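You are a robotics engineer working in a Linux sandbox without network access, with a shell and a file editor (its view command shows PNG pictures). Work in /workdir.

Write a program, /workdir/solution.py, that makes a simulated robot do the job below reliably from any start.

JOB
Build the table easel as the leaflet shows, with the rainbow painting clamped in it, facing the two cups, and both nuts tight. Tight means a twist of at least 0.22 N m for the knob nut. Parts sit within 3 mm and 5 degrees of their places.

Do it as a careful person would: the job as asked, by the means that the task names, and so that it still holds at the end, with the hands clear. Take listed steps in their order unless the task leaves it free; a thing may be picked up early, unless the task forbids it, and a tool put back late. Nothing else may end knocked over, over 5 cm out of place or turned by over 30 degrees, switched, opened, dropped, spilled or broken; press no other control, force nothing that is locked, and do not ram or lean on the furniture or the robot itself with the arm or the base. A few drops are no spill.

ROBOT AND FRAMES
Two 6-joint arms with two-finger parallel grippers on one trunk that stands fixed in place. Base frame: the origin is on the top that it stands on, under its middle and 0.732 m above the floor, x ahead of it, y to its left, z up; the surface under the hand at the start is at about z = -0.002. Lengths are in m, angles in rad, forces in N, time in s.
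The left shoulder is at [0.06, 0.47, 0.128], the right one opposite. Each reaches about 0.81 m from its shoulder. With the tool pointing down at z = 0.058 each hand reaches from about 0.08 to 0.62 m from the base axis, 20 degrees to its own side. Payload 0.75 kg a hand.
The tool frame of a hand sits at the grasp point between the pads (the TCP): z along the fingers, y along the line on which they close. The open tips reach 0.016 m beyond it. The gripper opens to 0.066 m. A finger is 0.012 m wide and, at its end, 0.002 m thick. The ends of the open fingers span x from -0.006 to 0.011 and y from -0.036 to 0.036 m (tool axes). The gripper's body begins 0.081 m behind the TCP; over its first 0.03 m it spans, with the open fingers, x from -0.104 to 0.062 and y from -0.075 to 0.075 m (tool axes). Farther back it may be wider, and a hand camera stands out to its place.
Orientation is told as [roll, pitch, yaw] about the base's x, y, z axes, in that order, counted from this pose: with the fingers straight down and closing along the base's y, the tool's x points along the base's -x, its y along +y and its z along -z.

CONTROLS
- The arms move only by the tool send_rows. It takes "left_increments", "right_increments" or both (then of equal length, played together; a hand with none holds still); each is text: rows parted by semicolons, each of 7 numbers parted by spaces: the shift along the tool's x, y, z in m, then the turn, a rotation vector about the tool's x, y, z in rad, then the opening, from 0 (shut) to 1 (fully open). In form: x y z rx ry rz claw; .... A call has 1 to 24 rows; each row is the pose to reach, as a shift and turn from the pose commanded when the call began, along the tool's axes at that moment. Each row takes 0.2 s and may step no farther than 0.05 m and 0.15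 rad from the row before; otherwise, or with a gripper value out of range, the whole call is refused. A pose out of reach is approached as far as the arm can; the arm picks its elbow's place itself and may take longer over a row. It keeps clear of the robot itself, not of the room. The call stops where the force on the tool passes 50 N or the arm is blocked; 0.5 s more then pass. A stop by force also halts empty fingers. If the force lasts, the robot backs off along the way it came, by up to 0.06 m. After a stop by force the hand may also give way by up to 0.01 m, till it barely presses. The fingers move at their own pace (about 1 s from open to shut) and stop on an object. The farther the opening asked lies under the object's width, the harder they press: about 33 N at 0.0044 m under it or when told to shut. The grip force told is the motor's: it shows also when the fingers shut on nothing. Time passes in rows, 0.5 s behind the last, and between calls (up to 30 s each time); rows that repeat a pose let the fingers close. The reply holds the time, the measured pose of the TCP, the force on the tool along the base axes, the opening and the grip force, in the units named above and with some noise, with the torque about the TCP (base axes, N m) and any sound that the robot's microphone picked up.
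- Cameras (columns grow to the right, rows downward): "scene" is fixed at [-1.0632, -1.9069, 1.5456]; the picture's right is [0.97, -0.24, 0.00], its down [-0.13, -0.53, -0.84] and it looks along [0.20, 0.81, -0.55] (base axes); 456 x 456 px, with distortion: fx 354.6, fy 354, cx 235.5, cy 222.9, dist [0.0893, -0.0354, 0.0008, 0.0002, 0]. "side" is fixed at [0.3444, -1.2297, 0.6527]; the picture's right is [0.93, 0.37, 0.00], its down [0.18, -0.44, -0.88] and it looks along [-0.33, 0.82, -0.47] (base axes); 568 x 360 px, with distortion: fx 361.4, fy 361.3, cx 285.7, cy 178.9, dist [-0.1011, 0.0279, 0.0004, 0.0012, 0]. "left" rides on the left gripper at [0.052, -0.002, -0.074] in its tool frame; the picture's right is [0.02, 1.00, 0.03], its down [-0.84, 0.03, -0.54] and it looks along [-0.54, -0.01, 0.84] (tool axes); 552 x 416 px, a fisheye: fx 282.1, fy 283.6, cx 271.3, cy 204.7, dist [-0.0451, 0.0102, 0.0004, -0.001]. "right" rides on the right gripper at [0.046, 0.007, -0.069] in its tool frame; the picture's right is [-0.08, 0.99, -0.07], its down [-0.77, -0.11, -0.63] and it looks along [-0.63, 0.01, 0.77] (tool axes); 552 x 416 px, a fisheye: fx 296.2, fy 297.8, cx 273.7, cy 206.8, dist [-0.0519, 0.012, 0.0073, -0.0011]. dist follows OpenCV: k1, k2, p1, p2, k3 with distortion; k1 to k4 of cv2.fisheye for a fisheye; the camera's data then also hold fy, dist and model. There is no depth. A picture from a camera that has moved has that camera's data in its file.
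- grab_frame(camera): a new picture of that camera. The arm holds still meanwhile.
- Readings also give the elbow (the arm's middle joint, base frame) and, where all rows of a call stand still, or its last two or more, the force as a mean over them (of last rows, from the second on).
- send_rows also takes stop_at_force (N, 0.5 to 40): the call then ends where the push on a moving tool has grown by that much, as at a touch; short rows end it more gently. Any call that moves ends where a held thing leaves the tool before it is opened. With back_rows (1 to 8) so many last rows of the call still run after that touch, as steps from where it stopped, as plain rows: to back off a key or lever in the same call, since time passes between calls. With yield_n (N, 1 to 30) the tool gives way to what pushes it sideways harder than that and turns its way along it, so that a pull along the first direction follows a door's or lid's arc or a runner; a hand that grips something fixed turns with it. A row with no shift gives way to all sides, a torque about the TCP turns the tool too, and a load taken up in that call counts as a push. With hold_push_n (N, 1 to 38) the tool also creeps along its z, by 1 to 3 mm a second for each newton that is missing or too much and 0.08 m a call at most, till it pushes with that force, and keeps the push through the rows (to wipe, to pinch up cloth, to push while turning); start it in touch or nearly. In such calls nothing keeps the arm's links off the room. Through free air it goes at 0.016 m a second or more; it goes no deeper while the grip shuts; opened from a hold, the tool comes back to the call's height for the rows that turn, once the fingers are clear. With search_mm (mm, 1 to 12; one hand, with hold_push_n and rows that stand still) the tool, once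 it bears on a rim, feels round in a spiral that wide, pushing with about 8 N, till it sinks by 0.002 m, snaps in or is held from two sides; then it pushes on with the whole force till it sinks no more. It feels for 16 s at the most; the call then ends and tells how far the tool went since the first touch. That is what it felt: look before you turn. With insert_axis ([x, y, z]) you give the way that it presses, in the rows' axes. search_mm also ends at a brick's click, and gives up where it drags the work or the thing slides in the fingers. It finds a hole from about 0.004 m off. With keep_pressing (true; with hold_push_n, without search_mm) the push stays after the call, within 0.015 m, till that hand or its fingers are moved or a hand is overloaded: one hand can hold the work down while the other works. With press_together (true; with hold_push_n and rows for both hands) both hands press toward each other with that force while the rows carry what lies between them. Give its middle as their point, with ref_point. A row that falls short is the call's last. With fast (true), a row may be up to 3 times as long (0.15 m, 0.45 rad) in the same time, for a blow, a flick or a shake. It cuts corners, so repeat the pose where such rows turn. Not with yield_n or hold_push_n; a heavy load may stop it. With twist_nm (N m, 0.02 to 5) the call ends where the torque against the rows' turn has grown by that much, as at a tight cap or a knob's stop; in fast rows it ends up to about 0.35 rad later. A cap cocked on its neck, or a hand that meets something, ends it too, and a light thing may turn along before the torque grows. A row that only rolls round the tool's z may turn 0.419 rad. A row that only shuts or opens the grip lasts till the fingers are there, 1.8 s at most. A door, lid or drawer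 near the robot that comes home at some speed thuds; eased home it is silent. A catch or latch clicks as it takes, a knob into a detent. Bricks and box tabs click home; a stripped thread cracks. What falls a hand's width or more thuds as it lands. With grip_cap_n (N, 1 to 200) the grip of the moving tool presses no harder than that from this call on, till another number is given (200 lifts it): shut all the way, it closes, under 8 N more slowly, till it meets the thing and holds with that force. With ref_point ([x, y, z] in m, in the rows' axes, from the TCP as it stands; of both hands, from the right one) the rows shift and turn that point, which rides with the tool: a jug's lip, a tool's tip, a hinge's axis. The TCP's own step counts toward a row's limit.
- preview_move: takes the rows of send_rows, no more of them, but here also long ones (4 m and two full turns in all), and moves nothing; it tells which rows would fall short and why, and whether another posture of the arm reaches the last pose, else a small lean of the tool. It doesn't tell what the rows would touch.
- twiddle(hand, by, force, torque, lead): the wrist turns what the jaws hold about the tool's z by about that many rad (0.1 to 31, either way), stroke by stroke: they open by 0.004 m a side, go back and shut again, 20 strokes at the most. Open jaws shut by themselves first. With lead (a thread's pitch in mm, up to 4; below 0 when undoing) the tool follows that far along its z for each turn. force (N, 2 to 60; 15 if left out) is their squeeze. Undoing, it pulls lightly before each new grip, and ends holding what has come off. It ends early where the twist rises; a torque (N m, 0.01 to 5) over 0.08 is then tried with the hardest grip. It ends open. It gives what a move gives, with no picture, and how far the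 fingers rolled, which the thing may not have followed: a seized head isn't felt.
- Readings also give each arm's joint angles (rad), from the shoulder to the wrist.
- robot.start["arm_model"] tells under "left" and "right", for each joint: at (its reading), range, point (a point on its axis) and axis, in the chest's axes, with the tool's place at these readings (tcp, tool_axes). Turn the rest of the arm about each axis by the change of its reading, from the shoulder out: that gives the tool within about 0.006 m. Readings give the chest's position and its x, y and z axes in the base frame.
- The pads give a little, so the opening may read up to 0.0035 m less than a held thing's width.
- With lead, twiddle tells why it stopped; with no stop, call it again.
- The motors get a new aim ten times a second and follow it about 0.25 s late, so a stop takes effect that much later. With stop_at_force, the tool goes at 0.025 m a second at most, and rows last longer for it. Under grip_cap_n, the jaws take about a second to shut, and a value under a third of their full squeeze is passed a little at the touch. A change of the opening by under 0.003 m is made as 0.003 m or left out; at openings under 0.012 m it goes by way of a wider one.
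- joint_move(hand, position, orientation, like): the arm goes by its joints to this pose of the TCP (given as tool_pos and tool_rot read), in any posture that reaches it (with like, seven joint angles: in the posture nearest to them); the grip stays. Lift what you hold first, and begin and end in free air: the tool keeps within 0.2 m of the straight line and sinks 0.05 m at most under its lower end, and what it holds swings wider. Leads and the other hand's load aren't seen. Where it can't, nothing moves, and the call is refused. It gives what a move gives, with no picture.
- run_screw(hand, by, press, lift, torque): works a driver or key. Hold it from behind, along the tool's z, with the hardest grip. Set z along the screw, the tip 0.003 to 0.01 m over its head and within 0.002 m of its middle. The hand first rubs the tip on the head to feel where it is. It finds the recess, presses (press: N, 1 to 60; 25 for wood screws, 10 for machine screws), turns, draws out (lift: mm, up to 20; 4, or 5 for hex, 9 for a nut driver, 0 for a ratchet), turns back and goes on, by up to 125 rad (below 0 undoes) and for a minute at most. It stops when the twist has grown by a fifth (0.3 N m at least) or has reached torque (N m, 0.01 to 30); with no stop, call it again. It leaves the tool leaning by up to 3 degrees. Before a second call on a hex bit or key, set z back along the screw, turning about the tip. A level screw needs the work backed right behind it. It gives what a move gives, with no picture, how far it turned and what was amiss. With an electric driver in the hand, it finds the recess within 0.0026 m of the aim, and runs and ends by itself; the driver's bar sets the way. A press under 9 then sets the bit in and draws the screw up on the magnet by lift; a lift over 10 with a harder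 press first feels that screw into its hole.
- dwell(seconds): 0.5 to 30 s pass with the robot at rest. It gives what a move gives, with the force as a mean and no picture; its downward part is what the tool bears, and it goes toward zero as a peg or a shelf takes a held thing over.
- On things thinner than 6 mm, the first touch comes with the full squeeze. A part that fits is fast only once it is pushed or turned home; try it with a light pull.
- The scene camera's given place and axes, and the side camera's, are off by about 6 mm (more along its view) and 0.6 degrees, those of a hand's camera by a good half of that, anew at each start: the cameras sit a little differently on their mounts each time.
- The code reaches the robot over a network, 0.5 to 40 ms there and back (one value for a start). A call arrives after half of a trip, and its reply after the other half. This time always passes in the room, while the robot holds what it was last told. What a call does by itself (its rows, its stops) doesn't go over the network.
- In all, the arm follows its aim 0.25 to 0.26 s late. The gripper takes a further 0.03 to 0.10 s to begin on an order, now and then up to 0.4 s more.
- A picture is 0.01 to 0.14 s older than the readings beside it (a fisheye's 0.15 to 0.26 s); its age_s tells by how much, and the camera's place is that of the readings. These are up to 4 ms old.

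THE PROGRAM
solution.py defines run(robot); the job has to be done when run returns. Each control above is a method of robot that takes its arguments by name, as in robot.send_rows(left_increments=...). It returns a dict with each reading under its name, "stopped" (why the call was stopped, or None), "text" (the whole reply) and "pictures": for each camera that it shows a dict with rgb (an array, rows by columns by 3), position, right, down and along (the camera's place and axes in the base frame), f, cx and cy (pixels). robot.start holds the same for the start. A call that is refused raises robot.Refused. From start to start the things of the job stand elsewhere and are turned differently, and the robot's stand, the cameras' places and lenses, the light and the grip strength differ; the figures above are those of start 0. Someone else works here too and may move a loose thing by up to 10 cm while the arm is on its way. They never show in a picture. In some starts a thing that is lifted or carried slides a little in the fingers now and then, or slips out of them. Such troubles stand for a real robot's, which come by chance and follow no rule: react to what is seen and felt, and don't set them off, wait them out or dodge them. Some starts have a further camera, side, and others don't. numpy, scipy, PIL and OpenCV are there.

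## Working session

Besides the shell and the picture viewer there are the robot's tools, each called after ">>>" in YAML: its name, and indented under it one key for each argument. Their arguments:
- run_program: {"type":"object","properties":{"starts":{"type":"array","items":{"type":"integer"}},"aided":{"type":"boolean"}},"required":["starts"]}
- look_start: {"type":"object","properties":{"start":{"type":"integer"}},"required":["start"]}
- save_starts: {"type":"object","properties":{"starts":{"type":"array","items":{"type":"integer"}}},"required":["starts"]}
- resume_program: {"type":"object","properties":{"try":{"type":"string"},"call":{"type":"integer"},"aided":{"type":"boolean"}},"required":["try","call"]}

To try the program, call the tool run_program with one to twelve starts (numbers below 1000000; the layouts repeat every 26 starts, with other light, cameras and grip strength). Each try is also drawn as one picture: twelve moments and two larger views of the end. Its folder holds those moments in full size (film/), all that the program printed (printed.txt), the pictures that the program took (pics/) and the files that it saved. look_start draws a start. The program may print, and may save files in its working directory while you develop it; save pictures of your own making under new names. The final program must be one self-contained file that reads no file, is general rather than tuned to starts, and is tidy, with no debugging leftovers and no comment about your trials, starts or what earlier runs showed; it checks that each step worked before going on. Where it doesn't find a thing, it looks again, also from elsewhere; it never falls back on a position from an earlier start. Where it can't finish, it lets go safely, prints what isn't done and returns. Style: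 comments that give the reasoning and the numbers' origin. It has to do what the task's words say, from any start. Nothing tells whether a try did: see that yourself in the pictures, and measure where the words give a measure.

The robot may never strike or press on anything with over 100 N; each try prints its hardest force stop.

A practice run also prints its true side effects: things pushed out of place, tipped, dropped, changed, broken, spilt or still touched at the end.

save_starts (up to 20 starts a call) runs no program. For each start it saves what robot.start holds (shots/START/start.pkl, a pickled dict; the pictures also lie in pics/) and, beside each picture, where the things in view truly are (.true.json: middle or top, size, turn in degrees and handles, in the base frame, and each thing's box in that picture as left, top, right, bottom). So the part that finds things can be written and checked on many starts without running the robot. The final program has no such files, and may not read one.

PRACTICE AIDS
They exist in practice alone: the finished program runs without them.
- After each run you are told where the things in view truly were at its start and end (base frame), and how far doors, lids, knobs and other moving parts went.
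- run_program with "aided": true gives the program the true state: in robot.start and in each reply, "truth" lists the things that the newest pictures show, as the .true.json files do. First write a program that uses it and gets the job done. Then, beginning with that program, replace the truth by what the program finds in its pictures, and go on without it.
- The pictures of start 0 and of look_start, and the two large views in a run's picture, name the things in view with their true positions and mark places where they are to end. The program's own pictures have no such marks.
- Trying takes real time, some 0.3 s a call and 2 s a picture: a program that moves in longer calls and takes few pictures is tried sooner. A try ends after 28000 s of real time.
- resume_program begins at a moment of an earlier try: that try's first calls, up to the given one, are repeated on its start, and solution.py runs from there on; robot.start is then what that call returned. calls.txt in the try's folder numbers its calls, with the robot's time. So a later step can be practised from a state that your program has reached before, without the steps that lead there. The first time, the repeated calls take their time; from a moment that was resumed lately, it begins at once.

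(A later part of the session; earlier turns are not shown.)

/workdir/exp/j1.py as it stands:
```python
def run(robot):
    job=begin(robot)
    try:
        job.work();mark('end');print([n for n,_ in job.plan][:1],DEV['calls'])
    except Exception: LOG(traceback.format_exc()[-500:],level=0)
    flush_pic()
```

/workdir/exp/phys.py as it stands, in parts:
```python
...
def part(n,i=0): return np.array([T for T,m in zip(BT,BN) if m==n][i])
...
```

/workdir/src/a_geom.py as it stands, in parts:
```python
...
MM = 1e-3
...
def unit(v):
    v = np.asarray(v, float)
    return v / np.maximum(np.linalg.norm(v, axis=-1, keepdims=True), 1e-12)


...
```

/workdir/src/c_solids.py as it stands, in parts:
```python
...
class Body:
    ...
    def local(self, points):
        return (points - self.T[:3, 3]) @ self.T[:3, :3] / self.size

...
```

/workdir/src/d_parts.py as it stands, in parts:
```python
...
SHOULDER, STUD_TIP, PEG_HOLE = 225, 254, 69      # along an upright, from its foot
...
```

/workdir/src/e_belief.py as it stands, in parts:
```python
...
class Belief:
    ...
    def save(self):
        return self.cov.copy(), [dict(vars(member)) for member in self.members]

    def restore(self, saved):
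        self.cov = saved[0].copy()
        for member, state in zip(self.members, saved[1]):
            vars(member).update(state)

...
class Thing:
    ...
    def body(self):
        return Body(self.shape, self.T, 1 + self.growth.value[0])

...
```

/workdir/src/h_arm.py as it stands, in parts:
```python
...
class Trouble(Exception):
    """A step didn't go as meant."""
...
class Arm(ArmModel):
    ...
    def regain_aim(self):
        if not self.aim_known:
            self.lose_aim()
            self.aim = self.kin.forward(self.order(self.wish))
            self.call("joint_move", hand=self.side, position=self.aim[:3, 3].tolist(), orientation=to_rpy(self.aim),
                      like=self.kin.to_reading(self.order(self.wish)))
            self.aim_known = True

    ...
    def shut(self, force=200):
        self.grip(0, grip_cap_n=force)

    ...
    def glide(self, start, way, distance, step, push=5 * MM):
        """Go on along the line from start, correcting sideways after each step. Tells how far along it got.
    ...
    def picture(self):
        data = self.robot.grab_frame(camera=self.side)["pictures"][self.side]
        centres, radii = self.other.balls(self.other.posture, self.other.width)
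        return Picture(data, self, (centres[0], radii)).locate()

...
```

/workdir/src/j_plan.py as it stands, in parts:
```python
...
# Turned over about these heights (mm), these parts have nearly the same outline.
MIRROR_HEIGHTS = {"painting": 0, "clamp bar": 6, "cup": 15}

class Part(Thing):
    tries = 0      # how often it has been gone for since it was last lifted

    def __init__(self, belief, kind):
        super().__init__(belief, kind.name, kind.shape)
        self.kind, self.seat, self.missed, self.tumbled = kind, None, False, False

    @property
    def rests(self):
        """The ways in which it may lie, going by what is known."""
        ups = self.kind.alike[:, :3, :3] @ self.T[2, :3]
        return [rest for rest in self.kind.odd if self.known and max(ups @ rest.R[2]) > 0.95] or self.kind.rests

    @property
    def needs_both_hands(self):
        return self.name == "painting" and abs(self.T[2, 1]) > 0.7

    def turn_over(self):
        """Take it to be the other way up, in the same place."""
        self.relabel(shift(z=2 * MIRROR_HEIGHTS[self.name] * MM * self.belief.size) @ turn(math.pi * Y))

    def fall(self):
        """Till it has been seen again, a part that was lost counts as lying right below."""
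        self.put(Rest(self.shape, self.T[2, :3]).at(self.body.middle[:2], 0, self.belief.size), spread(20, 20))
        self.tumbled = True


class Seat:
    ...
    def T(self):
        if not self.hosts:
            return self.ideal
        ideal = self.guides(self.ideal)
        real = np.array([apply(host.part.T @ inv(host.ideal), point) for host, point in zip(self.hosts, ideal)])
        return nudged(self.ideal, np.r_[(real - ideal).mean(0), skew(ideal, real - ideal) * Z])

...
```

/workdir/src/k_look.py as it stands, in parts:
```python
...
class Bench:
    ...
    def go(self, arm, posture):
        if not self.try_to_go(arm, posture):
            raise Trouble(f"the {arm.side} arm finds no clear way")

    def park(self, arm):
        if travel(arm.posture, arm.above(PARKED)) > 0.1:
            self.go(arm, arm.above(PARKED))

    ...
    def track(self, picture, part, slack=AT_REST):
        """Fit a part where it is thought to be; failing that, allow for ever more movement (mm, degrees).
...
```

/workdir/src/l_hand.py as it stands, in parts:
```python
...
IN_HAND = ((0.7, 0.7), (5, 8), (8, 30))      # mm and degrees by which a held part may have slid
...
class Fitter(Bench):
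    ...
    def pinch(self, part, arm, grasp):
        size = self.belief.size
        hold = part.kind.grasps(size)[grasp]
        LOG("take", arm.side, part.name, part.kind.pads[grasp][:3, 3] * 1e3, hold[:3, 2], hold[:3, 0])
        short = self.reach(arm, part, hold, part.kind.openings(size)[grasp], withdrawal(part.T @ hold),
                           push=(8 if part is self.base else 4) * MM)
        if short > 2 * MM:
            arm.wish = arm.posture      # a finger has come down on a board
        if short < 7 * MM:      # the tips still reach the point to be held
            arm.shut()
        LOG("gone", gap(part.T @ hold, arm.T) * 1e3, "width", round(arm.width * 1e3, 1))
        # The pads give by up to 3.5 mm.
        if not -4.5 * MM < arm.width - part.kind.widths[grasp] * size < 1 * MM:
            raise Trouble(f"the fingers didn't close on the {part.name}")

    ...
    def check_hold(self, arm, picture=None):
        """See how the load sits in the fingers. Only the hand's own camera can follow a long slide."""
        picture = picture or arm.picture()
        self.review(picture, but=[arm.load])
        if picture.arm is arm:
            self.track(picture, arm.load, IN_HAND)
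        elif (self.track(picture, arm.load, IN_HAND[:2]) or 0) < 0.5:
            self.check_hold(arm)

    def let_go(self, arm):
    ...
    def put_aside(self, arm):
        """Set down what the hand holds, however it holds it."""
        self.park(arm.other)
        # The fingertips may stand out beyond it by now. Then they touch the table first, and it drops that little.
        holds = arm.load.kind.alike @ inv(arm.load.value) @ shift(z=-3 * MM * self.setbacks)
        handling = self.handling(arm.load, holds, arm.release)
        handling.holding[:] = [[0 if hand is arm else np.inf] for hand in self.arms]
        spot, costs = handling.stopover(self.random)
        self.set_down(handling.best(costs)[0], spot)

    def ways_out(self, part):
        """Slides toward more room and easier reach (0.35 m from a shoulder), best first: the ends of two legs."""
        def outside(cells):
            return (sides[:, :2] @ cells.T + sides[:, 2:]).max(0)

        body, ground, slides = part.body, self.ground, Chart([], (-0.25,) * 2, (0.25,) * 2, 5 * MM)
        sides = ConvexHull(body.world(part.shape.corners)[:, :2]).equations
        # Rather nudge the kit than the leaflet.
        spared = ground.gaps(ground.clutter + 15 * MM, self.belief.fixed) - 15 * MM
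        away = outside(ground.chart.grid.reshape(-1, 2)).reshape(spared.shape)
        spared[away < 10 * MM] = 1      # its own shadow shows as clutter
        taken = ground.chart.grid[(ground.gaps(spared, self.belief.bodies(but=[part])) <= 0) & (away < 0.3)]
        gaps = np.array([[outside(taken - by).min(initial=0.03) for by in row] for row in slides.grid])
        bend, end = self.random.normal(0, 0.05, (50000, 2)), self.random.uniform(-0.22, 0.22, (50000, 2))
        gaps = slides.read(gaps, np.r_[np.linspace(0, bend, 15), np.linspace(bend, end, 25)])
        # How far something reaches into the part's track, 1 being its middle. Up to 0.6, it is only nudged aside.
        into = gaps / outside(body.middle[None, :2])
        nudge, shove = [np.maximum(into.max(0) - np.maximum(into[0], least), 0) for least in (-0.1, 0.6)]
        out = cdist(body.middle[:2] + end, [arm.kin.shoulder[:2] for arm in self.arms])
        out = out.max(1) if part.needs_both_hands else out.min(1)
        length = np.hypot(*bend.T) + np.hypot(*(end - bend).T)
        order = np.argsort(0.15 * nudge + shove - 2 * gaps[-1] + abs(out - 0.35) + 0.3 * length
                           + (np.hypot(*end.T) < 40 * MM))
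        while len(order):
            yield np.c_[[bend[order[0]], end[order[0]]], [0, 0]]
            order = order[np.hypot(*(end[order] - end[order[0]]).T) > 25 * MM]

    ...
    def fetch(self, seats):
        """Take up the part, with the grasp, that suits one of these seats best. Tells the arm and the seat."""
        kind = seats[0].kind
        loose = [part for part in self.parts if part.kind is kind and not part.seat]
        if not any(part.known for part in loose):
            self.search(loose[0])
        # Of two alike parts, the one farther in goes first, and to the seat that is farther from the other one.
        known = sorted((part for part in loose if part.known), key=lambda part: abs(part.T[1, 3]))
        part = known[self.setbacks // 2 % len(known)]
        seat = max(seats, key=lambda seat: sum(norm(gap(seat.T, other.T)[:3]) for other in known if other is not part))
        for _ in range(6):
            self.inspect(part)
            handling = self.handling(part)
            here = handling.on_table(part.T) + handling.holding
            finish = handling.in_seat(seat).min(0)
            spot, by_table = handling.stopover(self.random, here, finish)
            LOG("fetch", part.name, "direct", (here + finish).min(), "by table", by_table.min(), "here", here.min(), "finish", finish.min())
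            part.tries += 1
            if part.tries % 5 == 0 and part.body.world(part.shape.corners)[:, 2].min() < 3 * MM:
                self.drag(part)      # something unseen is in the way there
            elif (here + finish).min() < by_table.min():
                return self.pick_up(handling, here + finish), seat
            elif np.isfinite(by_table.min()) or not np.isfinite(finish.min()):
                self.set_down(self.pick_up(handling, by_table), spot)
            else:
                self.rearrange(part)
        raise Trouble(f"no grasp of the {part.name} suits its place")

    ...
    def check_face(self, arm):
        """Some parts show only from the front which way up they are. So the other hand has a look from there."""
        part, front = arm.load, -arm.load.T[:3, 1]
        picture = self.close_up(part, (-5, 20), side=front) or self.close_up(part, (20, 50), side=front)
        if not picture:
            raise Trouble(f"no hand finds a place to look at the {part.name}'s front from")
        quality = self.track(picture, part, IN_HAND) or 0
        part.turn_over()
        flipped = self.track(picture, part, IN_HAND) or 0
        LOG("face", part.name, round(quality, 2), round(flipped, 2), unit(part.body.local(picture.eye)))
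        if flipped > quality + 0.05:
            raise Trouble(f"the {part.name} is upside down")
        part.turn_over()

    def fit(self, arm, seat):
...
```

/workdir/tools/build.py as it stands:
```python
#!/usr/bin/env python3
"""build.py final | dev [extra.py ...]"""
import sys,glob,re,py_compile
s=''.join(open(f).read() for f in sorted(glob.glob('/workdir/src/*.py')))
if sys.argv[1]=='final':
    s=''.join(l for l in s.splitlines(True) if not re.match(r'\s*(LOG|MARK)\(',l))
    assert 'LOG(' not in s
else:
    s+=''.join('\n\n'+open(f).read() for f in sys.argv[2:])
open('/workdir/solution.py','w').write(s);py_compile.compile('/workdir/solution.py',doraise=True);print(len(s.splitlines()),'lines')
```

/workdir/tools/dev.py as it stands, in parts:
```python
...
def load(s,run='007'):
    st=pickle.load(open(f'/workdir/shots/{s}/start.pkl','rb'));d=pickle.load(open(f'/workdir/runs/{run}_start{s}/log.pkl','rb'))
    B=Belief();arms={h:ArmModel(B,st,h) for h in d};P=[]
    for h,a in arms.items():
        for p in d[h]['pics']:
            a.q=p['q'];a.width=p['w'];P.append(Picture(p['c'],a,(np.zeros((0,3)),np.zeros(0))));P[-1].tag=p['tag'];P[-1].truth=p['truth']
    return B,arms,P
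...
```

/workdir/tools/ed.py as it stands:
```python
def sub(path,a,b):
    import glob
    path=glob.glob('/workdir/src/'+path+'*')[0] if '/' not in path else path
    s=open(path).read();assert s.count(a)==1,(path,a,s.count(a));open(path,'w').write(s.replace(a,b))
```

```bash
cd /workdir; cp -r src tmp/src_063; cat > tmp/e.py <<'E'
from ed import sub
sub('j_','MIRROR_HEIGHTS = {"painting": 0, "clamp bar": 6, "cup": 15}','MIRROR_HEIGHTS = {"painting": 0, "clamp bar": 6, "cup": 15, "upright": SHOULDER / 2}')
sub('l_','''        if picture.arm is arm:
            self.track(picture, arm.load, IN_HAND)
        elif (self.track(picture, arm.load, IN_HAND[:2]) or 0) < 0.5:
            self.check_hold(arm)
''','''        if picture.arm is not arm:
            if (self.track(picture, arm.load, IN_HAND[:2]) or 0) < 0.5:
                self.check_hold(arm)
        elif arm.load.name == "upright":      # on the table, its ends may have been mixed up
            self.track_both_ways(picture, arm.load)
        else:
            self.track(picture, arm.load, IN_HAND)

    def track_both_ways(self, picture, part):
        """Fit a held part as it is thought to be and turned over, and keep the better. Tells if that is the latter."""
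        before = self.belief.save()
        quality, fitted = self.track(picture, part, IN_HAND) or 0, self.belief.save()
        self.belief.restore(before)
        part.turn_over()
        gain = (self.track(picture, part, IN_HAND) or 0) - quality
        LOG("face", part.name, round(quality, 2), round(gain, 2))
        if gain < 0.03:      # that little it can gain by chance
            self.belief.restore(fitted)
        return gain >= 0.03
''')
sub('l_','''        quality = self.track(picture, part, IN_HAND) or 0
        part.turn_over()
        flipped = self.track(picture, part, IN_HAND) or 0
        LOG("face", part.name, round(quality, 2), round(flipped, 2), unit(part.body.local(picture.eye)))
        if flipped > quality + 0.05:
            raise Trouble(f"the {part.name} is upside down")
        part.turn_over()
''','''        if self.track_both_ways(picture, part):
            raise Trouble(f"the {part.name} is upside down")
''')
sub('l_','''        """Set down what the hand holds, however it holds it."""
        self.park(arm.other)
''','''        """Set down what the hand holds, however it holds it."""
        arm.shut()
        self.check_hold(arm)
        self.park(arm.other)
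''')
sub('l_','''    def ways_out(self, part):''','''    def lower(self, arm):
        """The last resort for a load that can't be brought to a free spot: straight down, as far as it will go."""
        arm.load.fall()
        arm.load = None
        arm.regain_aim()
        arm.glide(arm.T, -Z, arm.T[2, 3], 8 * MM)

    def ways_out(self, part):''')
sub('m_','''                arm.shut()
                self.put_aside(arm)
''','''                part.tries += 1
                (self.put_aside if part.tries < 6 else self.lower)(arm)
''')
sub('j_','# how often it has been gone for since it was last lifted','# attempts to take it, or to get rid of it, since it was last lifted')
E
tools/py tmp/e.py; grep -n "def relabel" -A8 src/e_belief.py; grep -n "def save" -A12 src/e_belief.py; grep -n "def stopover" -A42 src/j_plan.py
```

```text
108:    def relabel(self, same):
109-        """Count the thing's axes anew, after a turn that leaves it the same."""
110-        cov, J = self.belief.cov, twists(inv(same))
111-        cov[self.index] = J @ cov[self.index]
112-        cov[:, self.index] = cov[:, self.index] @ J.T
113-        self.value = self.value @ same
114-
115-    def level(self, T=None):
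116-        """A frame at the thing's middle with the table's axes, told in the thing's own."""
47:    def save(self):
48-        return self.cov.copy(), [dict(vars(member)) for member in self.members]
49-
50-    def restore(self, saved):
51-        self.cov = saved[0].copy()
52-        for member, state in zip(self.members, saved[1]):
53-            vars(member).update(state)
54-
55-    def bodies(self, but=()):
56-        return self.fixed + [thing.body for thing in self.things if thing.known and thing not in but]
57-
58-
59-class Numbers:
320:    def stopover(self, random, here=0.0, finish=0.0, keep_out=()):
321-        """The best spot to set the part down on, and the costs of going by way of it.
322-
323-        here and finish are the costs of taking it up now and of its last move; it may need three spots in all.
324-        Whether the hand has room is slow to work out, so that is done only for the spot that seems best so far.
325-        """
326-        (poses, spots), tried = self.spots(random, keep_out), []
327-        while len(tried) < 80:
328-            to_go = finish
329-            for _ in range(3):
330-                onward = spots + REGRASP + (spots + self.holding + to_go).min((1, 2), keepdims=True)
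331-                to_go = np.minimum(finish, onward.min(0))
332-            k = (here + onward).min((1, 2)).argmin()
333-            if k in tried:
334-                return poses[k], here + onward[k]
335-            tried.append(k)
336-            spots[k] = np.maximum(spots[k], self.on_table(poses[k], spots[k]))
337-        return None, self.holding + np.inf
338-
339-    def best(self, costs):
340-        """The arm and the grasp that cost least."""
341-        if not np.isfinite(costs.min()):
342-            raise Trouble(f"no hand has a way to handle the {self.part.name}")
343-        a, grasp = np.unravel_index(costs.argmin(), costs.shape)
344-        return self.arms[a], grasp
```

```bash
cd /workdir; rm -rf runs/0[345]*/st runs/0[345]*/pics; python3 tools/build.py dev tools/hooks.py exp/j1.py; python3 -m pyflakes solution.py 2>&1 | head -5
```

```text
2917 lines
python3.13: No module named pyflakes
```

>>> run_program:
  starts: [216,218,228,226,210,211,214]
  aided: true

```text
start 216: the program ran to its end; ended at 744 s after 1092 calls; force stops 0; side effects: ea post0 is still touched; ea sled is still touched; picture: runs/065_start216/film.png
truly, at the start (base frame, m): easel base middle [0.38, 0.09, 0.014], turned -99.0 degrees; upright middle [0.382, 0.336, 0.023], turned 163.0 degrees; upright middle [0.429, 0.342, 0.02], turned -92.0 degrees; ledge peg middle [0.264, -0.222, 0.012], turned -16.0 degrees; ledge peg middle [0.292, -0.113, 0.012], turned 172.0 degrees; foot rail middle [0.116, -0.12, 0.005], turned 89.0 degrees; ledge middle [0.248, 0.387, 0.012], turned 59.0 degrees; rainbow painting middle [0.506, 0.271, 0.009], turned -76.0 degrees; clamp bar middle [0.314, -0.451, 0.004], turned -154.0 degrees; head rail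 middle [0.132, -0.344, 0.003], turned 9.0 degrees; steel cup middle [0.272, -0.338, 0.011], turned 128.0 degrees; steel cup middle [0.469, -0.302, 0.011], turned -93.0 degrees; knob nut middle [0.181, -0.064, 0.004], turned 115.0 degrees; knob nut middle [0.191, 0.155, 0.004], turned -90.0 degrees; peg board middle [0.287, -0.137, 0.002], turned 74.0 degrees; clamp rest middle [0.39, -0.215, 0.003], turned -102.0 degrees
truly, at the end (base frame, m): easel base middle [0.218, 0.018, 0.014], turned -106.0 degrees; upright middle [0.023, 0.158, 0.042], turned 135.0 degrees; upright middle [0.22, -0.044, 0.123], turned -106.0 degrees; ledge peg middle [0.265, -0.222, 0.012], turned -17.0 degrees; ledge peg middle [0.293, -0.113, 0.013], turned 172.0 degrees; foot rail middle [0.073, -0.221, 0.005], turned 52.0 degrees; ledge middle [0.248, 0.387, 0.012], turned 59.0 degrees; rainbow painting middle [0.478, 0.047, 0.045], turned -101.0 degrees; clamp bar middle [0.314, -0.451, 0.004], turned -154.0 degrees; head rail middle [0.132, -0.344, 0.003], turned 9.0 degrees; steel cup middle [0.272, -0.338, 0.011], turned 128.0 degrees; steel cup middle [0.469, -0.302, 0.011], turned -93.0 degrees; knob nut middle [0.194, -0.166, 0.004], turned -112.0 degrees; knob nut middle [0.064, 0.263, 0.004], turned -84.0 degrees; drive roller middle [0.338, -0.648, 0.019], turned -31.0 degrees; top block middle [0.18, -0.598, 0.007], turned -100.0 degrees
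Setback (fit the uprights): as it is held now, the upright can't be put in.
Setback (fit the uprights): the upright has turned in the fingers.
Setback (fit the uprights): the left arm was stopped: out of reach.
Setback (fit the uprights): the left arm was stopped: out of reach.
Setback (fit the uprights): the left arm was stopped: out of reach.
Setback (fit the uprights): joint_move was refused: it found no way there; nothing moved.
Setback (fit the uprights): joint_move was refused: it found no way there; nothing moved.
Setback (fit the uprights): the left arm was stopped: out of reach.
['fit the uprights'] 1092

start 218: the program ran to its end; ended at 2660 s after 3230 calls; force stops 0; side effects: none; picture: runs/065_start218/film.png
truly, at the start (base frame, m): easel base middle [0.233, -0.053, 0.013], turned -171.0 degrees; upright middle [0.316, 0.186, 0.022], turned -104.0 degrees; upright middle [0.37, 0.203, 0.022], turned -107.0 degrees; ledge peg middle [0.15, 0.223, 0.012], turned 175.0 degrees; ledge peg middle [0.144, 0.145, 0.012], turned -4.0 degrees; foot rail middle [0.197, -0.307, 0.004], turned -44.0 degrees; ledge middle [0.34, -0.255, 0.011], turned -94.0 degrees; rainbow painting middle [0.462, 0.2, 0.052], turned -90.0 degrees; clamp bar middle [0.454, -0.272, 0.008], turned -84.0 degrees; head rail middle [0.428, -0.485, 0.002], turned -81.0 degrees; steel cup middle [0.35, -0.573, 0.011], turned -121.0 degrees; steel cup middle [0.35, -0.505, 0.011], turned 169.0 degrees; knob nut middle [0.215, 0.105, 0.003], turned -150.0 degrees; knob nut middle [0.28, 0.397, 0.003], turned -27.0 degrees; upright board middle [0.341, 0.192, 0.004], turned -80.0 degrees; peg board middle [0.145, 0.144, 0.002], turned -94.0 degrees
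truly, at the end (base frame, m): easel base middle [0.249, -0.03, 0.013], turned 79.0 degrees; upright middle [0.22, -0.084, 0.122], turned -101.0 degrees; upright middle [0.242, 0.032, 0.122], turned -101.0 degrees; ledge peg middle [0.244, 0.043, 0.068], turned 175.0 degrees; foot rail middle [0.23, -0.026, 0.038], turned 79.0 degrees; ledge middle [0.243, -0.029, 0.09], turned 79.0 degrees; rainbow painting middle [0.249, -0.031, 0.136], turned 79.0 degrees; clamp bar middle [0.244, -0.029, 0.187], turned 79.0 degrees; head rail middle [0.232, -0.026, 0.222], turned -101.0 degrees; steel cup middle [0.296, -0.077, 0.016], turned -162.0 degrees; steel cup middle [0.309, -0.002, 0.016], turned 128.0 degrees; knob nut middle [0.243, 0.031, 0.234], turned 44.0 degrees; corner block middle [0.321, 0.62, 0.012], turned -107.0 degrees; corner block middle [0.227, 0.614, 0.012], turned -112.0 degrees; top block middle [0.302, -0.677, 0.006], turned -72.0 degrees; corner block middle [0.152, 0.608, 0.012], turned -55.0 degrees
Setback (fit the pegs): a peg is nowhere to be seen.
Setback (fit the painting): the fingers didn't close on the painting.
[] 3230

start 228: the program ran to its end; ended at 3226 s after 3529 calls; force stops 0; side effects: none; picture: runs/065_start228/film.png
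truly, at the start (base frame, m): easel base middle [0.328, 0.06, 0.015], turned -67.0 degrees; upright middle [0.292, 0.394, 0.023], turned 145.0 degrees; upright middle [0.338, 0.399, 0.023], turned -164.0 degrees; ledge peg middle [0.228, 0.428, 0.013], turned 169.0 degrees; ledge peg middle [0.213, 0.348, 0.013], turned -11.0 degrees; foot rail middle [0.19, -0.288, 0.005], turned 94.0 degrees; ledge middle [0.302, -0.235, 0.013], turned -92.0 degrees; rainbow painting middle [0.432, 0.243, 0.005], turned -62.0 degrees; clamp bar middle [0.383, -0.237, 0.012], turned -86.0 degrees; head rail middle [0.569, -0.368, 0.003], turned -169.0 degrees; steel cup middle [0.344, -0.456, 0.012], turned -7.0 degrees; steel cup middle [0.206, -0.473, 0.012], turned -163.0 degrees; knob nut middle [0.14, 0.18, 0.004], turned 0.0 degrees; knob nut middle [0.15, 0.011, 0.004], turned -21.0 degrees; clamp rest middle [0.384, -0.217, 0.004], turned -91.0 degrees; leaflet middle [0.561, -0.028, 0.13], turned -90.0 degrees
truly, at the end (base frame, m): easel base middle [0.243, -0.004, 0.015], turned -90.0 degrees; upright middle [0.263, -0.065, 0.128], turned -90.0 degrees; upright middle [0.262, 0.058, 0.128], turned -90.0 degrees; ledge peg middle [0.262, 0.07, 0.071], turned 2.0 degrees; ledge peg middle [0.264, -0.078, 0.071], turned 179.0 degrees; foot rail middle [0.263, -0.004, 0.041], turned -90.0 degrees; ledge middle [0.25, -0.004, 0.094], turned -90.0 degrees; rainbow painting middle [0.242, -0.004, 0.142], turned -90.0 degrees; clamp bar middle [0.248, -0.004, 0.195], turned -90.0 degrees; head rail middle [0.261, -0.004, 0.231], turned -90.0 degrees; steel cup middle [0.186, 0.036, 0.018], turned -152.0 degrees; steel cup middle [0.187, -0.043, 0.018], turned 48.0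 degrees; knob nut middle [0.261, -0.065, 0.244], turned -81.0 degrees; top block middle [0.231, -0.587, 0.008], turned -106.0 degrees; spacer block middle [0.276, -0.688, 0.013], turned -119.0 degrees; drive roller middle [0.381, -0.669, 0.019], turned -38.0 degrees
[] 3529

start 226: the program ran to its end; ended at 2828 s after 2663 calls; force stops 0; side effects: none; picture: runs/065_start226/film.png
truly, at the start (base frame, m): easel base middle [0.344, 0.115, 0.016], turned -86.0 degrees; upright middle [0.351, 0.384, 0.024], turned -42.0 degrees; upright middle [0.401, 0.358, 0.024], turned 162.0 degrees; ledge peg middle [0.249, 0.513, 0.014], turned 180.0 degrees; ledge peg middle [0.248, 0.432, 0.014], turned 0.0 degrees; foot rail middle [0.558, -0.219, 0.006], turned -32.0 degrees; ledge middle [0.189, -0.307, 0.014], turned -11.0 degrees; rainbow painting middle [0.479, 0.379, 0.055], turned -100.0 degrees; clamp bar middle [0.38, -0.136, 0.011], turned -74.0 degrees; head rail middle [0.285, -0.093, 0.004], turned -100.0 degrees; steel cup middle [0.135, -0.064, 0.013], turned -163.0 degrees; steel cup middle [0.146, -0.171, 0.013], turned -155.0 degrees; knob nut middle [0.193, 0.312, 0.005], turned -69.0 degrees; knob nut middle [0.133, 0.155, 0.005], turned 102.0 degrees; top roller middle [0.364, -0.553, 0.02], turned 156.0 degrees; drive roller middle [0.307, -0.539, 0.021], turned 155.0 degrees
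truly, at the end (base frame, m): easel base middle [0.242, 0.015, 0.016], turned -88.0 degrees; upright middle [0.259, 0.075, 0.125], turned -88.0 degrees; upright middle [0.263, -0.044, 0.125], turned -88.0 degrees; ledge peg middle [0.259, 0.087, 0.07], turned 21.0 degrees; ledge peg middle [0.264, -0.056, 0.07], turned 9.0 degrees; foot rail middle [0.261, 0.015, 0.04], turned 92.0 degrees; ledge middle [0.249, 0.015, 0.093], turned -88.0 degrees; rainbow painting middle [0.244, 0.015, 0.14], turned -88.0 degrees; clamp bar middle [0.248, 0.015, 0.19], turned -88.0 degrees; head rail middle [0.261, 0.015, 0.225], turned 91.0 degrees; steel cup middle [0.189, -0.025, 0.018], turned 76.0 degrees; steel cup middle [0.186, 0.051, 0.018], turned -19.0 degrees; knob nut middle [0.259, 0.075, 0.237], turned 173.0 degrees; drive roller middle [0.307, -0.539, 0.021], turned 155.0 degrees; top roller middle [0.364, -0.553, 0.02], turned 156.0 degrees; roller board middle [0.337, -0.541, 0.004], turned -114.0 degrees
Setback (fit the pegs): the peg isn't in its place.
[] 2663

start 210: the program ran to its end; ended at 2891 s after 3097 calls; force stops 0; side effects: none; picture: runs/065_start210/film.png
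truly, at the start (base frame, m): easel base middle [0.37, 0.01, 0.013], turned -99.0 degrees; upright middle [0.286, 0.279, 0.021], turned -78.0 degrees; upright middle [0.354, 0.302, 0.018], turned -79.0 degrees; ledge peg middle [0.582, -0.314, 0.01], turned 61.0 degrees; ledge peg middle [0.648, -0.35, 0.01], turned 61.0 degrees; foot rail middle [0.166, 0.189, 0.003], turned -82.0 degrees; ledge middle [0.071, -0.221, 0.011], turned -91.0 degrees; rainbow painting middle [0.463, 0.281, 0.056], turned -94.0 degrees; clamp bar middle [0.418, -0.214, 0.008], turned -94.0 degrees; head rail middle [0.248, -0.512, 0.001], turned 6.0 degrees; steel cup middle [0.16, -0.038, 0.01], turned -85.0 degrees; steel cup middle [0.316, -0.337, 0.01], turned 66.0 degrees; knob nut middle [0.213, 0.014, 0.002], turned -127.0 degrees; clamp rest middle [0.43, -0.2, 0.0], turned -95.0 degrees; upright board middle [0.319, 0.296, 0.003], turned -79.0 degrees; leaflet middle [0.625, -0.004, 0.117], turned -88.0 degrees
truly, at the end (base frame, m): easel base middle [0.232, -0.01, 0.013], turned -87.0 degrees; upright middle [0.256, -0.074, 0.132], turned -87.0 degrees; upright middle [0.249, 0.055, 0.132], turned -87.0 degrees; ledge peg middle [0.25, 0.068, 0.073], turned 14.0 degrees; ledge peg middle [0.258, -0.087, 0.073], turned -179.0 degrees; foot rail middle [0.254, -0.009, 0.04], turned 93.0 degrees; ledge middle [0.24, -0.01, 0.097], turned -87.0 degrees; rainbow painting middle [0.232, -0.01, 0.147], turned -87.0 degrees; clamp bar middle [0.238, -0.01, 0.202], turned -87.0 degrees; head rail middle [0.252, -0.01, 0.241], turned -87.0 degrees; steel cup middle [0.171, 0.027, 0.016], turned 151.0 degrees; steel cup middle [0.176, -0.054, 0.016], turned -143.0 degrees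; knob nut middle [0.248, 0.055, 0.254], turned -40.0 degrees; knob nut middle [0.255, -0.074, 0.254], turned 18.0 degrees; top block middle [0.311, -0.695, 0.005], turned -28.0 degrees; spacer block middle [0.368, -0.785, 0.011], turned -68.0 degrees
Setback (bring the base within reach): the cup slipped out of the left hand.
Setback (fit the ledge): the ledge is no longer where it was.
Setback (fit the clamp bar): the clamp bar slipped out of the right hand.
Setback (fit the head rail): the head rail slipped out of the right hand.
[] 3097

start 211: the program ran to its end; ended at 2717 s after 1781 calls; force stops 0; side effects: none; picture: runs/065_start211/film.png
truly, at the start (base frame, m): easel base middle [0.276, 0.017, 0.01], turned 73.0 degrees; upright middle [0.293, 0.35, 0.018], turned -93.0 degrees; upright middle [0.343, 0.349, 0.018], turned -94.0 degrees; ledge peg middle [0.463, -0.375, 0.008], turned 166.0 degrees; ledge peg middle [0.387, -0.357, 0.008], turned 166.0 degrees; foot rail middle [0.041, -0.143, 0.0], turned 159.0 degrees; ledge middle [0.203, 0.31, 0.008], turned -86.0 degrees; rainbow painting middle [0.424, 0.254, 0.053], turned 85.0 degrees; clamp bar middle [0.358, -0.219, 0.006], turned -105.0 degrees; head rail middle [0.365, -0.464, -0.002], turned -173.0 degrees; steel cup middle [0.002, -0.281, 0.007], turned -87.0 degrees; steel cup middle [0.132, -0.276, 0.007], turned 122.0 degrees; clamp rest middle [0.375, -0.229, -0.002], turned -93.0 degrees; leaflet middle [0.545, -0.085, 0.116], turned -100.0 degrees; peg board middle [0.386, -0.357, -0.003], turned 166.0 degrees; slotted block middle [0.424, 0.254, 0.002], turned -95.0 degrees
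truly, at the end (base frame, m): easel base middle [0.249, -0.01, 0.01], turned 88.0 degrees; upright middle [0.23, 0.054, 0.129], turned -92.0 degrees; upright middle [0.226, -0.074, 0.129], turned -92.0 degrees; ledge peg middle [0.226, -0.087, 0.069], turned 179.0 degrees; ledge peg middle [0.23, 0.067, 0.07], turned 179.0 degrees; foot rail middle [0.227, -0.01, 0.037], turned 88.0 degrees; ledge middle [0.241, -0.01, 0.094], turned 88.0 degrees; rainbow painting middle [0.249, -0.012, 0.144], turned 88.0 degrees; clamp bar middle [0.243, -0.01, 0.199], turned 88.0 degrees; head rail middle [0.23, -0.009, 0.237], turned 88.0 degrees; steel cup middle [0.306, -0.053, 0.013], turned 172.0 degrees; steel cup middle [0.308, 0.03, 0.013], turned 29.0 degrees; knob nut middle [0.232, 0.054, 0.25], turned 10.0 degrees; top block middle [0.222, -0.633, 0.001], turned -118.0 degrees; top roller middle [0.363, -0.734, 0.014], turned 42.0 degrees; drive roller middle [0.328, -0.779, 0.014], turned 53.0 degrees
Setback (fit the uprights): the upright slipped out of the left hand.
[] 1781

start 214: the program ran to its end; ended at 2867 s after 1949 calls; force stops 0; side effects: none; picture: runs/065_start214/film.png
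truly, at the start (base frame, m): easel base middle [0.409, 0.114, 0.012], turned -91.0 degrees; upright middle [0.352, 0.415, 0.018], turned 3.0 degrees; upright middle [0.426, 0.393, 0.018], turned 175.0 degrees; ledge peg middle [0.253, 0.494, 0.009], turned -177.0 degrees; ledge peg middle [0.258, 0.412, 0.009], turned 4.0 degrees; foot rail middle [0.357, -0.3, 0.001], turned 18.0 degrees; ledge middle [0.225, -0.212, 0.01], turned 169.0 degrees; rainbow painting middle [0.505, 0.334, 0.055], turned 87.0 degrees; clamp bar middle [0.44, -0.105, 0.007], turned -97.0 degrees; head rail middle [0.286, -0.4, -0.001], turned -165.0 degrees; steel cup middle [0.346, -0.128, 0.009], turned 40.0 degrees; steel cup middle [0.19, -0.12, 0.009], turned -156.0 degrees; knob nut middle [0.21, 0.252, 0.0], turned 166.0 degrees; knob nut middle [0.223, 0.148, 0.0], turned -141.0 degrees; clamp rest middle [0.436, -0.116, -0.001], turned -97.0 degrees; upright board middle [0.39, 0.401, 0.0], turned -88.0 degrees
truly, at the end (base frame, m): easel base middle [0.237, 0.025, 0.012], turned -92.0 degrees; upright middle [0.261, 0.09, 0.134], turned -92.0 degrees; upright middle [0.257, -0.042, 0.134], turned -92.0 degrees; ledge peg middle [0.261, 0.103, 0.073], turned 0.0 degrees; ledge peg middle [0.257, -0.055, 0.073], turned 178.0 degrees; foot rail middle [0.259, 0.024, 0.039], turned 88.0 degrees; ledge middle [0.245, 0.024, 0.098], turned -92.0 degrees; rainbow painting middle [0.237, 0.025, 0.149], turned -92.0 degrees; clamp bar middle [0.244, 0.024, 0.206], turned -92.0 degrees; head rail middle [0.259, 0.024, 0.245], turned 88.0 degrees; steel cup middle [0.175, -0.015, 0.015], turned -101.0 degrees; steel cup middle [0.178, 0.068, 0.015], turned 53.0 degrees; knob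 nut middle [0.256, -0.042, 0.258], turned -124.0 degrees; knob nut middle [0.26, 0.09, 0.258], turned 55.0 degrees; top block middle [0.256, -0.535, 0.003], turned -89.0 degrees; spacer block middle [0.217, -0.643, 0.007], turned -118.0 degrees
Setback (fit the foot rail): the foot rail is no longer where it was.
[] 1949
```

```bash
cd /workdir; grep -n "MARK\|TROUBLE" runs/065_start216/log.txt | cut -c1-110; cat tools/lq; N=$(grep -n "MARK upright" runs/065_start216/log.txt | tail -1 | cut -d: -f1); tail -n +$N runs/065_start216/log.txt | grep -v "cand\|glide" | cut -c1-220 | head -150
```

```text
1:1|   0 MARK find the parts real 0 cpu 1 clock 0 rss 95
176:1|  61 MARK bring the base within reach real 234 cpu 65 clock 129.6 rss 631
338:1| 883 MARK stand the painting up real 504 cpu 113 clock 333.1 rss 631
692:1| 963 MARK fit the uprights real 649 cpu 145 clock 497.2 rss 631
693:1| 963 MARK upright real 649 cpu 145 clock 497.2 rss 631
804:1|1003 MARK upright real 706 cpu 151 clock 570.3 rss 631
1031:1|1075 TROUBLE as it is held now, the upright can't be put in
1055:1|1081 TROUBLE the upright has turned in the fingers
1064:1|1085 TROUBLE the left arm was stopped: out of reach
1066:1|1086 TROUBLE the left arm was stopped: out of reach
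1068:1|1087 TROUBLE the left arm was stopped: out of reach
1078:1|1090 TROUBLE joint_move was refused: it found no way there; nothing moved
1079:1|1091 TROUBLE joint_move was refused: it found no way there; nothing moved
1081:1|1092 TROUBLE the left arm was stopped: out of reach
1082:1|1092 MARK end real 863 cpu 173 clock 743.9 rss 631
#!/bin/bash
# lq RUN from to [level] : compact log without pictures/settles
/workdir/tools/lg "$@" | grep -vE "PIC|settle|insert miss|MARK" | sed -E 's/([0-9]\.[0-9]{2})[0-9]+/\1/g; s/  +/ /g' | cut -c1-160
1|1003 MARK upright real 706 cpu 151 clock 570.3 rss 631
1|1008 PIC 70 left
2|1008   fit upright 0.1 298 0.02 3.5
2|1008   fit upright 3 305 0.0 4.1
1|1008 lost upright 0.015108611588535548
1|1010 PIC 71 left
2|1010   fit ledge 0.1 207 0.58 3.1
2|1010   fit ledge 3 200 0.61 1.5
1|1012 PIC 72 left
2|1012   fit ledge 0.1 239 0.82 4.8
2|1012   fit nut 0.1 41 0.99 0.6
1|1014 PIC 73 left
2|1014   fit ledge 0.1 246 0.94 1.9
2|1014   fit nut 0.1 40 0.88 0.7
1|1017 PIC 74 left
2|1017   fit ledge 0.1 212 1.0 2.2
1|1017 identified upright False [274.84 392.12  21.35] [ 1.   -0.02 -0.02] [([0.341, 0.218, 0.023], 79.0, 90), ([0.217, -0.041, 0.123], -103.0, 0), ([0.365, 0.224, 0.005], -108.0, 0)]
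1|1019 PIC 75 left
2|1019   fit ledge 0.1 168 0.95 0.9
1|1021 PIC 76 left
2|1021   fit ledge 0.1 390 0.94 1.5
1|1023 PIC 77 left
2|1023   fit ledge 0.1 225 0.95 2.3
1|1026 PIC 78 left
2|1026   fit clamp bar 0.1 31 0.63 0.4
2|1026   fit clamp bar 3 32 0.59 0.5
2|1026   fit ledge 0.1 231 0.95 1.6
2|1026   fit painting 0.1 105 0.81 1.4
2|1026   fit nut 0.1 36 0.98 0.8
2|1026   fit cup 0.1 16 0.98 0.2
1|1026 identified upright False [263.38 393.94  25.62] [1. 0. 0.] [([0.341, 0.218, 0.023], 79.0, 90), ([0.217, -0.041, 0.123], -103.0, 0)]
1|1028 PIC 79 left
2|1028   fit base 0.1 251 0.71 1.0
2|1028   fit base 3 251 0.66 1.2
2|1028   fit upright 0.1 112 0.93 1.4
2|1028   fit nut 0.1 29 0.98 0.9
1|1030 PIC 80 left
2|1030   fit base 0.1 243 0.75 1.3
2|1030   fit base 3 241 0.71 1.1
2|1030   fit foot rail 0.1 39 0.98 0.8
2|1030   fit nut 0.1 21 0.98 0.4
2|1030   fit nut 0.1 29 0.98 1.0
1|1032 PIC 81 left
2|1032   fit ledge 0.1 278 0.87 0.8
2|1032   fit nut 0.1 40 0.99 0.6
1|1035 PIC 82 left
2|1035   fit painting 0.1 65 0.8 0.9
1|1035 identified upright True [357.55 266.28  25.53] [ 1.   -0.01 -0.  ] [([0.341, 0.218, 0.023], 79.0, 90), ([0.217, -0.041, 0.123], -103.0, 0), ([0.365, 0.224, 0.005], -108.0, 0)]
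1|1035 fetch upright direct 0.3612568700821031 by table 4.499959055367607 here 0.17903288882259022 finish 0.10311445160406921
1|1035 take left upright [  0.   0. 115.] [-0.97  0.   -0.26] [ 0.26 -0.   -0.97]
1|1039 PIC 83 left
2|1039   fit upright 0.1 126 0.4 0.5
2|1039   fit upright 3 107 0.55 3.6
1|1041 settle 2 0.2 1.0
1|1042 PIC 84 left
2|1042   fit upright 0.1 197 0.64 2.4
2|1042   fit upright 3 196 0.62 1.7
1|1047 settle 5 0.2 0.2
1|1052 gone [-0.23  0.37 -1.35  0.27 -0.29 -4.29] width 12.2
1|1054 PIC 85 left
2|1054   fit upright 0.7 138 0.72 2.7
2|1054   fit upright 5 138 0.66 1.4
2|1054   fit upright 8 137 0.67 0.9
2|1054   fit upright 0.7 85 0.55 1.7
2|1054   fit upright 5 144 0.69 1.9
2|1054   fit upright 8 81 0.71 1.3
1|1054 face upright 0.72 -0.03
1|1058 PIC 86 left
2|1058   fit clamp bar 0.1 37 0.83 0.5
2|1058   fit cup 0.1 27 0.99 0.6
2|1058   fit cup 0.1 37 1.0 0.3
2|1058   fit upright 0.7 136 0.64 1.0
2|1058   fit upright 5 140 0.61 0.6
2|1058   fit upright 8 139 0.56 0.4
2|1058   fit upright 0.7 142 0.59 1.8
2|1058   fit upright 5 137 0.66 1.0
2|1058   fit upright 8 137 0.61 0.6
1|1058 face upright 0.64 -0.05
1|1058 insert miss 2.3 25.4 doubt 1.29
1|1060 settle 2 1.6 0.2
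1|1063 PIC 87 right
2|1063   fit base 0.1 371 0.64 3.4
2|1063   fit base 3 378 0.57 2.5
2|1063   fit ledge 0.1 172 0.87 4.3
2|1063   fit nut 0.1 32 0.83 0.6
2|1063   fit upright 0.7 214 0.84 1.9
1|1063 insert miss 2.9 1.0 doubt 0.54
1|1067 settle 4 0.5 1.4
1|1070 entered -3.2 of 9.4
1|1071 PIC 88 right
1|1071 blocked at [ -0.3   -2.71   3.29 -16.68  -0.96  -4.21] [0.7, 0.3, 8.9] 
1|1073 PIC 89 left
2|1073   fit head rail 0.1 48 0.94 0.4
2|1073   fit upright 0.7 133 0.68 1.5
2|1073   fit upright 5 135 0.63 0.4
2|1073   fit upright 8 136 0.59 0.1
2|1073   fit upright 0.7 137 0.73 3.0
2|1073   fit upright 5 135 0.69 0.7
2|1073   fit upright 8 136 0.65 0.4
1|1073 face upright 0.68 0.05
1|1073 insert miss 2.3 209.2 doubt 1.85
1|1075 TROUBLE as it is held now, the upright can't be put in
1|1077 PIC 90 left
2|1077   fit clamp bar 0.1 38 0.75 0.2
2|1077   fit clamp bar 3 38 0.72 0.2
2|1077   fit head rail 0.1 49 0.94 0.1
2|1077   fit cup 0.1 40 0.99 0.2
2|1077   fit cup 0.1 38 1.0 0.5
2|1077   fit peg 0.1 14 0.99 0.5
2|1077   fit upright 0.7 137 0.73 1.4
2|1077   fit upright 5 138 0.7 0.4
2|1077   fit upright 8 139 0.65 0.2
2|1077   fit upright 0.7 135 0.67 1.9
2|1077   fit upright 5 135 0.64 0.6
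2|1077   fit upright 8 136 0.6 0.3
1|1077 face upright 0.73 -0.06
1|1081 PIC 91 left
2|1081   fit nut 0.1 67 0.99 0.9
2|1081   fit upright 0.7 136 0.76 4.5
2|1081   fit upright 5 136 0.76 1.0
2|1081   fit upright 8 137 0.72 0.3
2|1081   fit upright 0.7 131 0.8 4.0
2|1081   fit upright 5 135 0.77 1.0
2|1081   fit upright 8 134 0.73 0.4
1|1081 face upright 0.76 0.04
1|1081 TROUBLE the upright has turned in the fingers
1|1083 PIC 92 left
2|1083   fit nut 0.1 64 0.99 1.8
2|1083   fit upright 0.7 132 0.81 2.3
2|1083   fit upright 0.7 137 0.79 2.8
2|1083   fit upright 5 137 0.75 0.7
2|1083   fit upright 8 137 0.71 0.2
1|1083 face upright 0.81 -0.02
1|1085 SAID send_rows ['left hand out of reach, approached as far as the arm can: row 7 (row 7: joint 5 at its end (1 is at the shoulder); short by 0.007 m and 0.087 rad)', 'the left wrist leant on something, up to 21 N'
1|1085 TROUBLE the left arm was stopped: out of reach
1|1086 SAID send_rows ['left hand out of reach, approached as far as the arm can: row 1 (row 1: joint 5 at its end (1 is at the shoulder); short by 0.004 m and 0.017 rad)', 'the left wrist leant on something, up to 24 N'
1|1086 TROUBLE the left arm was stopped: out of reach
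1|1087 SAID send_rows ['left hand out of reach, approached as far as the arm can: row 1 (row 1: joint 5 at its end (1 is at the shoulder); short by 0.004 m and 0.017 rad)', 'the left wrist leant on something, up to 26 N'
1|1087 TROUBLE the left arm was stopped: out of reach
1|1088 SAID send_rows ['the left wrist leant on something, up to 30 N'] None
1|1089 PIC 93 left
2|1089   fit upright 0.7 136 0.6 0.9
2|1089   fit upright 5 138 0.57 0.5
2|1089   fit upright 8 139 0.53 0.3
2|1089   fit upright 0.7 137 0.64 1.6
2|1089   fit upright 5 140 0.59 0.5
2|1089   fit upright 8 140 0.55 0.2
1|1089 face upright 0.6 0.04
1|1090 TROUBLE joint_move was refused: it found no way there; nothing moved
1|1091 TROUBLE joint_move was refused: it found no way there; nothing moved
```

```bash
cd /workdir; tools/py tools/off.py 065_start216 71,80,81,82,83,85,86,87,91 "f=1,cols=3"; grep -n "MARK upright" -A75 runs/065_start216/log.txt | grep -v "  fit" | sed -n '/1032 PIC/,/1035 fetch/p' | head -0; awk '/1035 PIC 82/,/1035 identified/' runs/065_start216/log.txt | grep cand
```

```text
2|1035 upright cand 0.34 [320. 164.  23.] -110 0.3
2|1035 upright cand 0.34 [320. 164.  23.] -110 0.25
2|1035 upright cand 0.34 [350. 275.  11.] 69 0.65
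2|1035 upright cand 0.34 [360. 275.  23.] 69 0.66
2|1035 upright cand 0.34 [360. 275.  23.] 69 0.61
2|1035 upright cand 0.33 [314. 187.   7.] 162 0.26
2|1035 upright cand 0.32 [365. 256.  23.] -108 0.48
2|1035 upright cand 0.32 [365. 256.  23.] -108 0.43
2|1035 upright cand 0.32 [355. 275.   7.] 154 0.17
2|1035 upright cand 0.32 [355. 256.  11.] -105 0.49
2|1035 upright cand 0.32 [307. 164.   7.] -18 0.23
2|1035 upright cand 0.32 [329. 187.  23.] 72 0.33
2|1035 upright cand 0.32 [329. 187.  23.] 72 0.16
2|1035 upright cand 0.32 [320. 164.  20.] -18 0.38
2|1035 upright cand 0.31 [320. 185.  11.] 69 0.2
2|1035 upright cand 0.31 [332. 199.  23.] -113 0.34
2|1035 upright cand 0.31 [332. 199.  23.] -113 0.27
2|1035 upright cand 0.31 [368. 275.  20.] 154 0.41
2|1035 upright cand 0.31 [335. 251.   7.] -20 0.38
2|1035 upright cand 0.31 [327. 187.  20.] 162 0.13
2|1035 upright cand 0.3 [325. 206.  11.] -110 0.25
2|1035 upright cand 0.3 [344. 232.  23.] 72 0.47
2|1035 upright cand 0.3 [350. 251.  20.] -20 0.32
2|1035 upright cand 0.29 [367. 258.   7.] -41 0.06
2|1035 upright cand 0.29 [380. 260.  20.] -41 -0.04
2|1035 upright cand 0.28 [394. 271.  20.] 139 0.02
```

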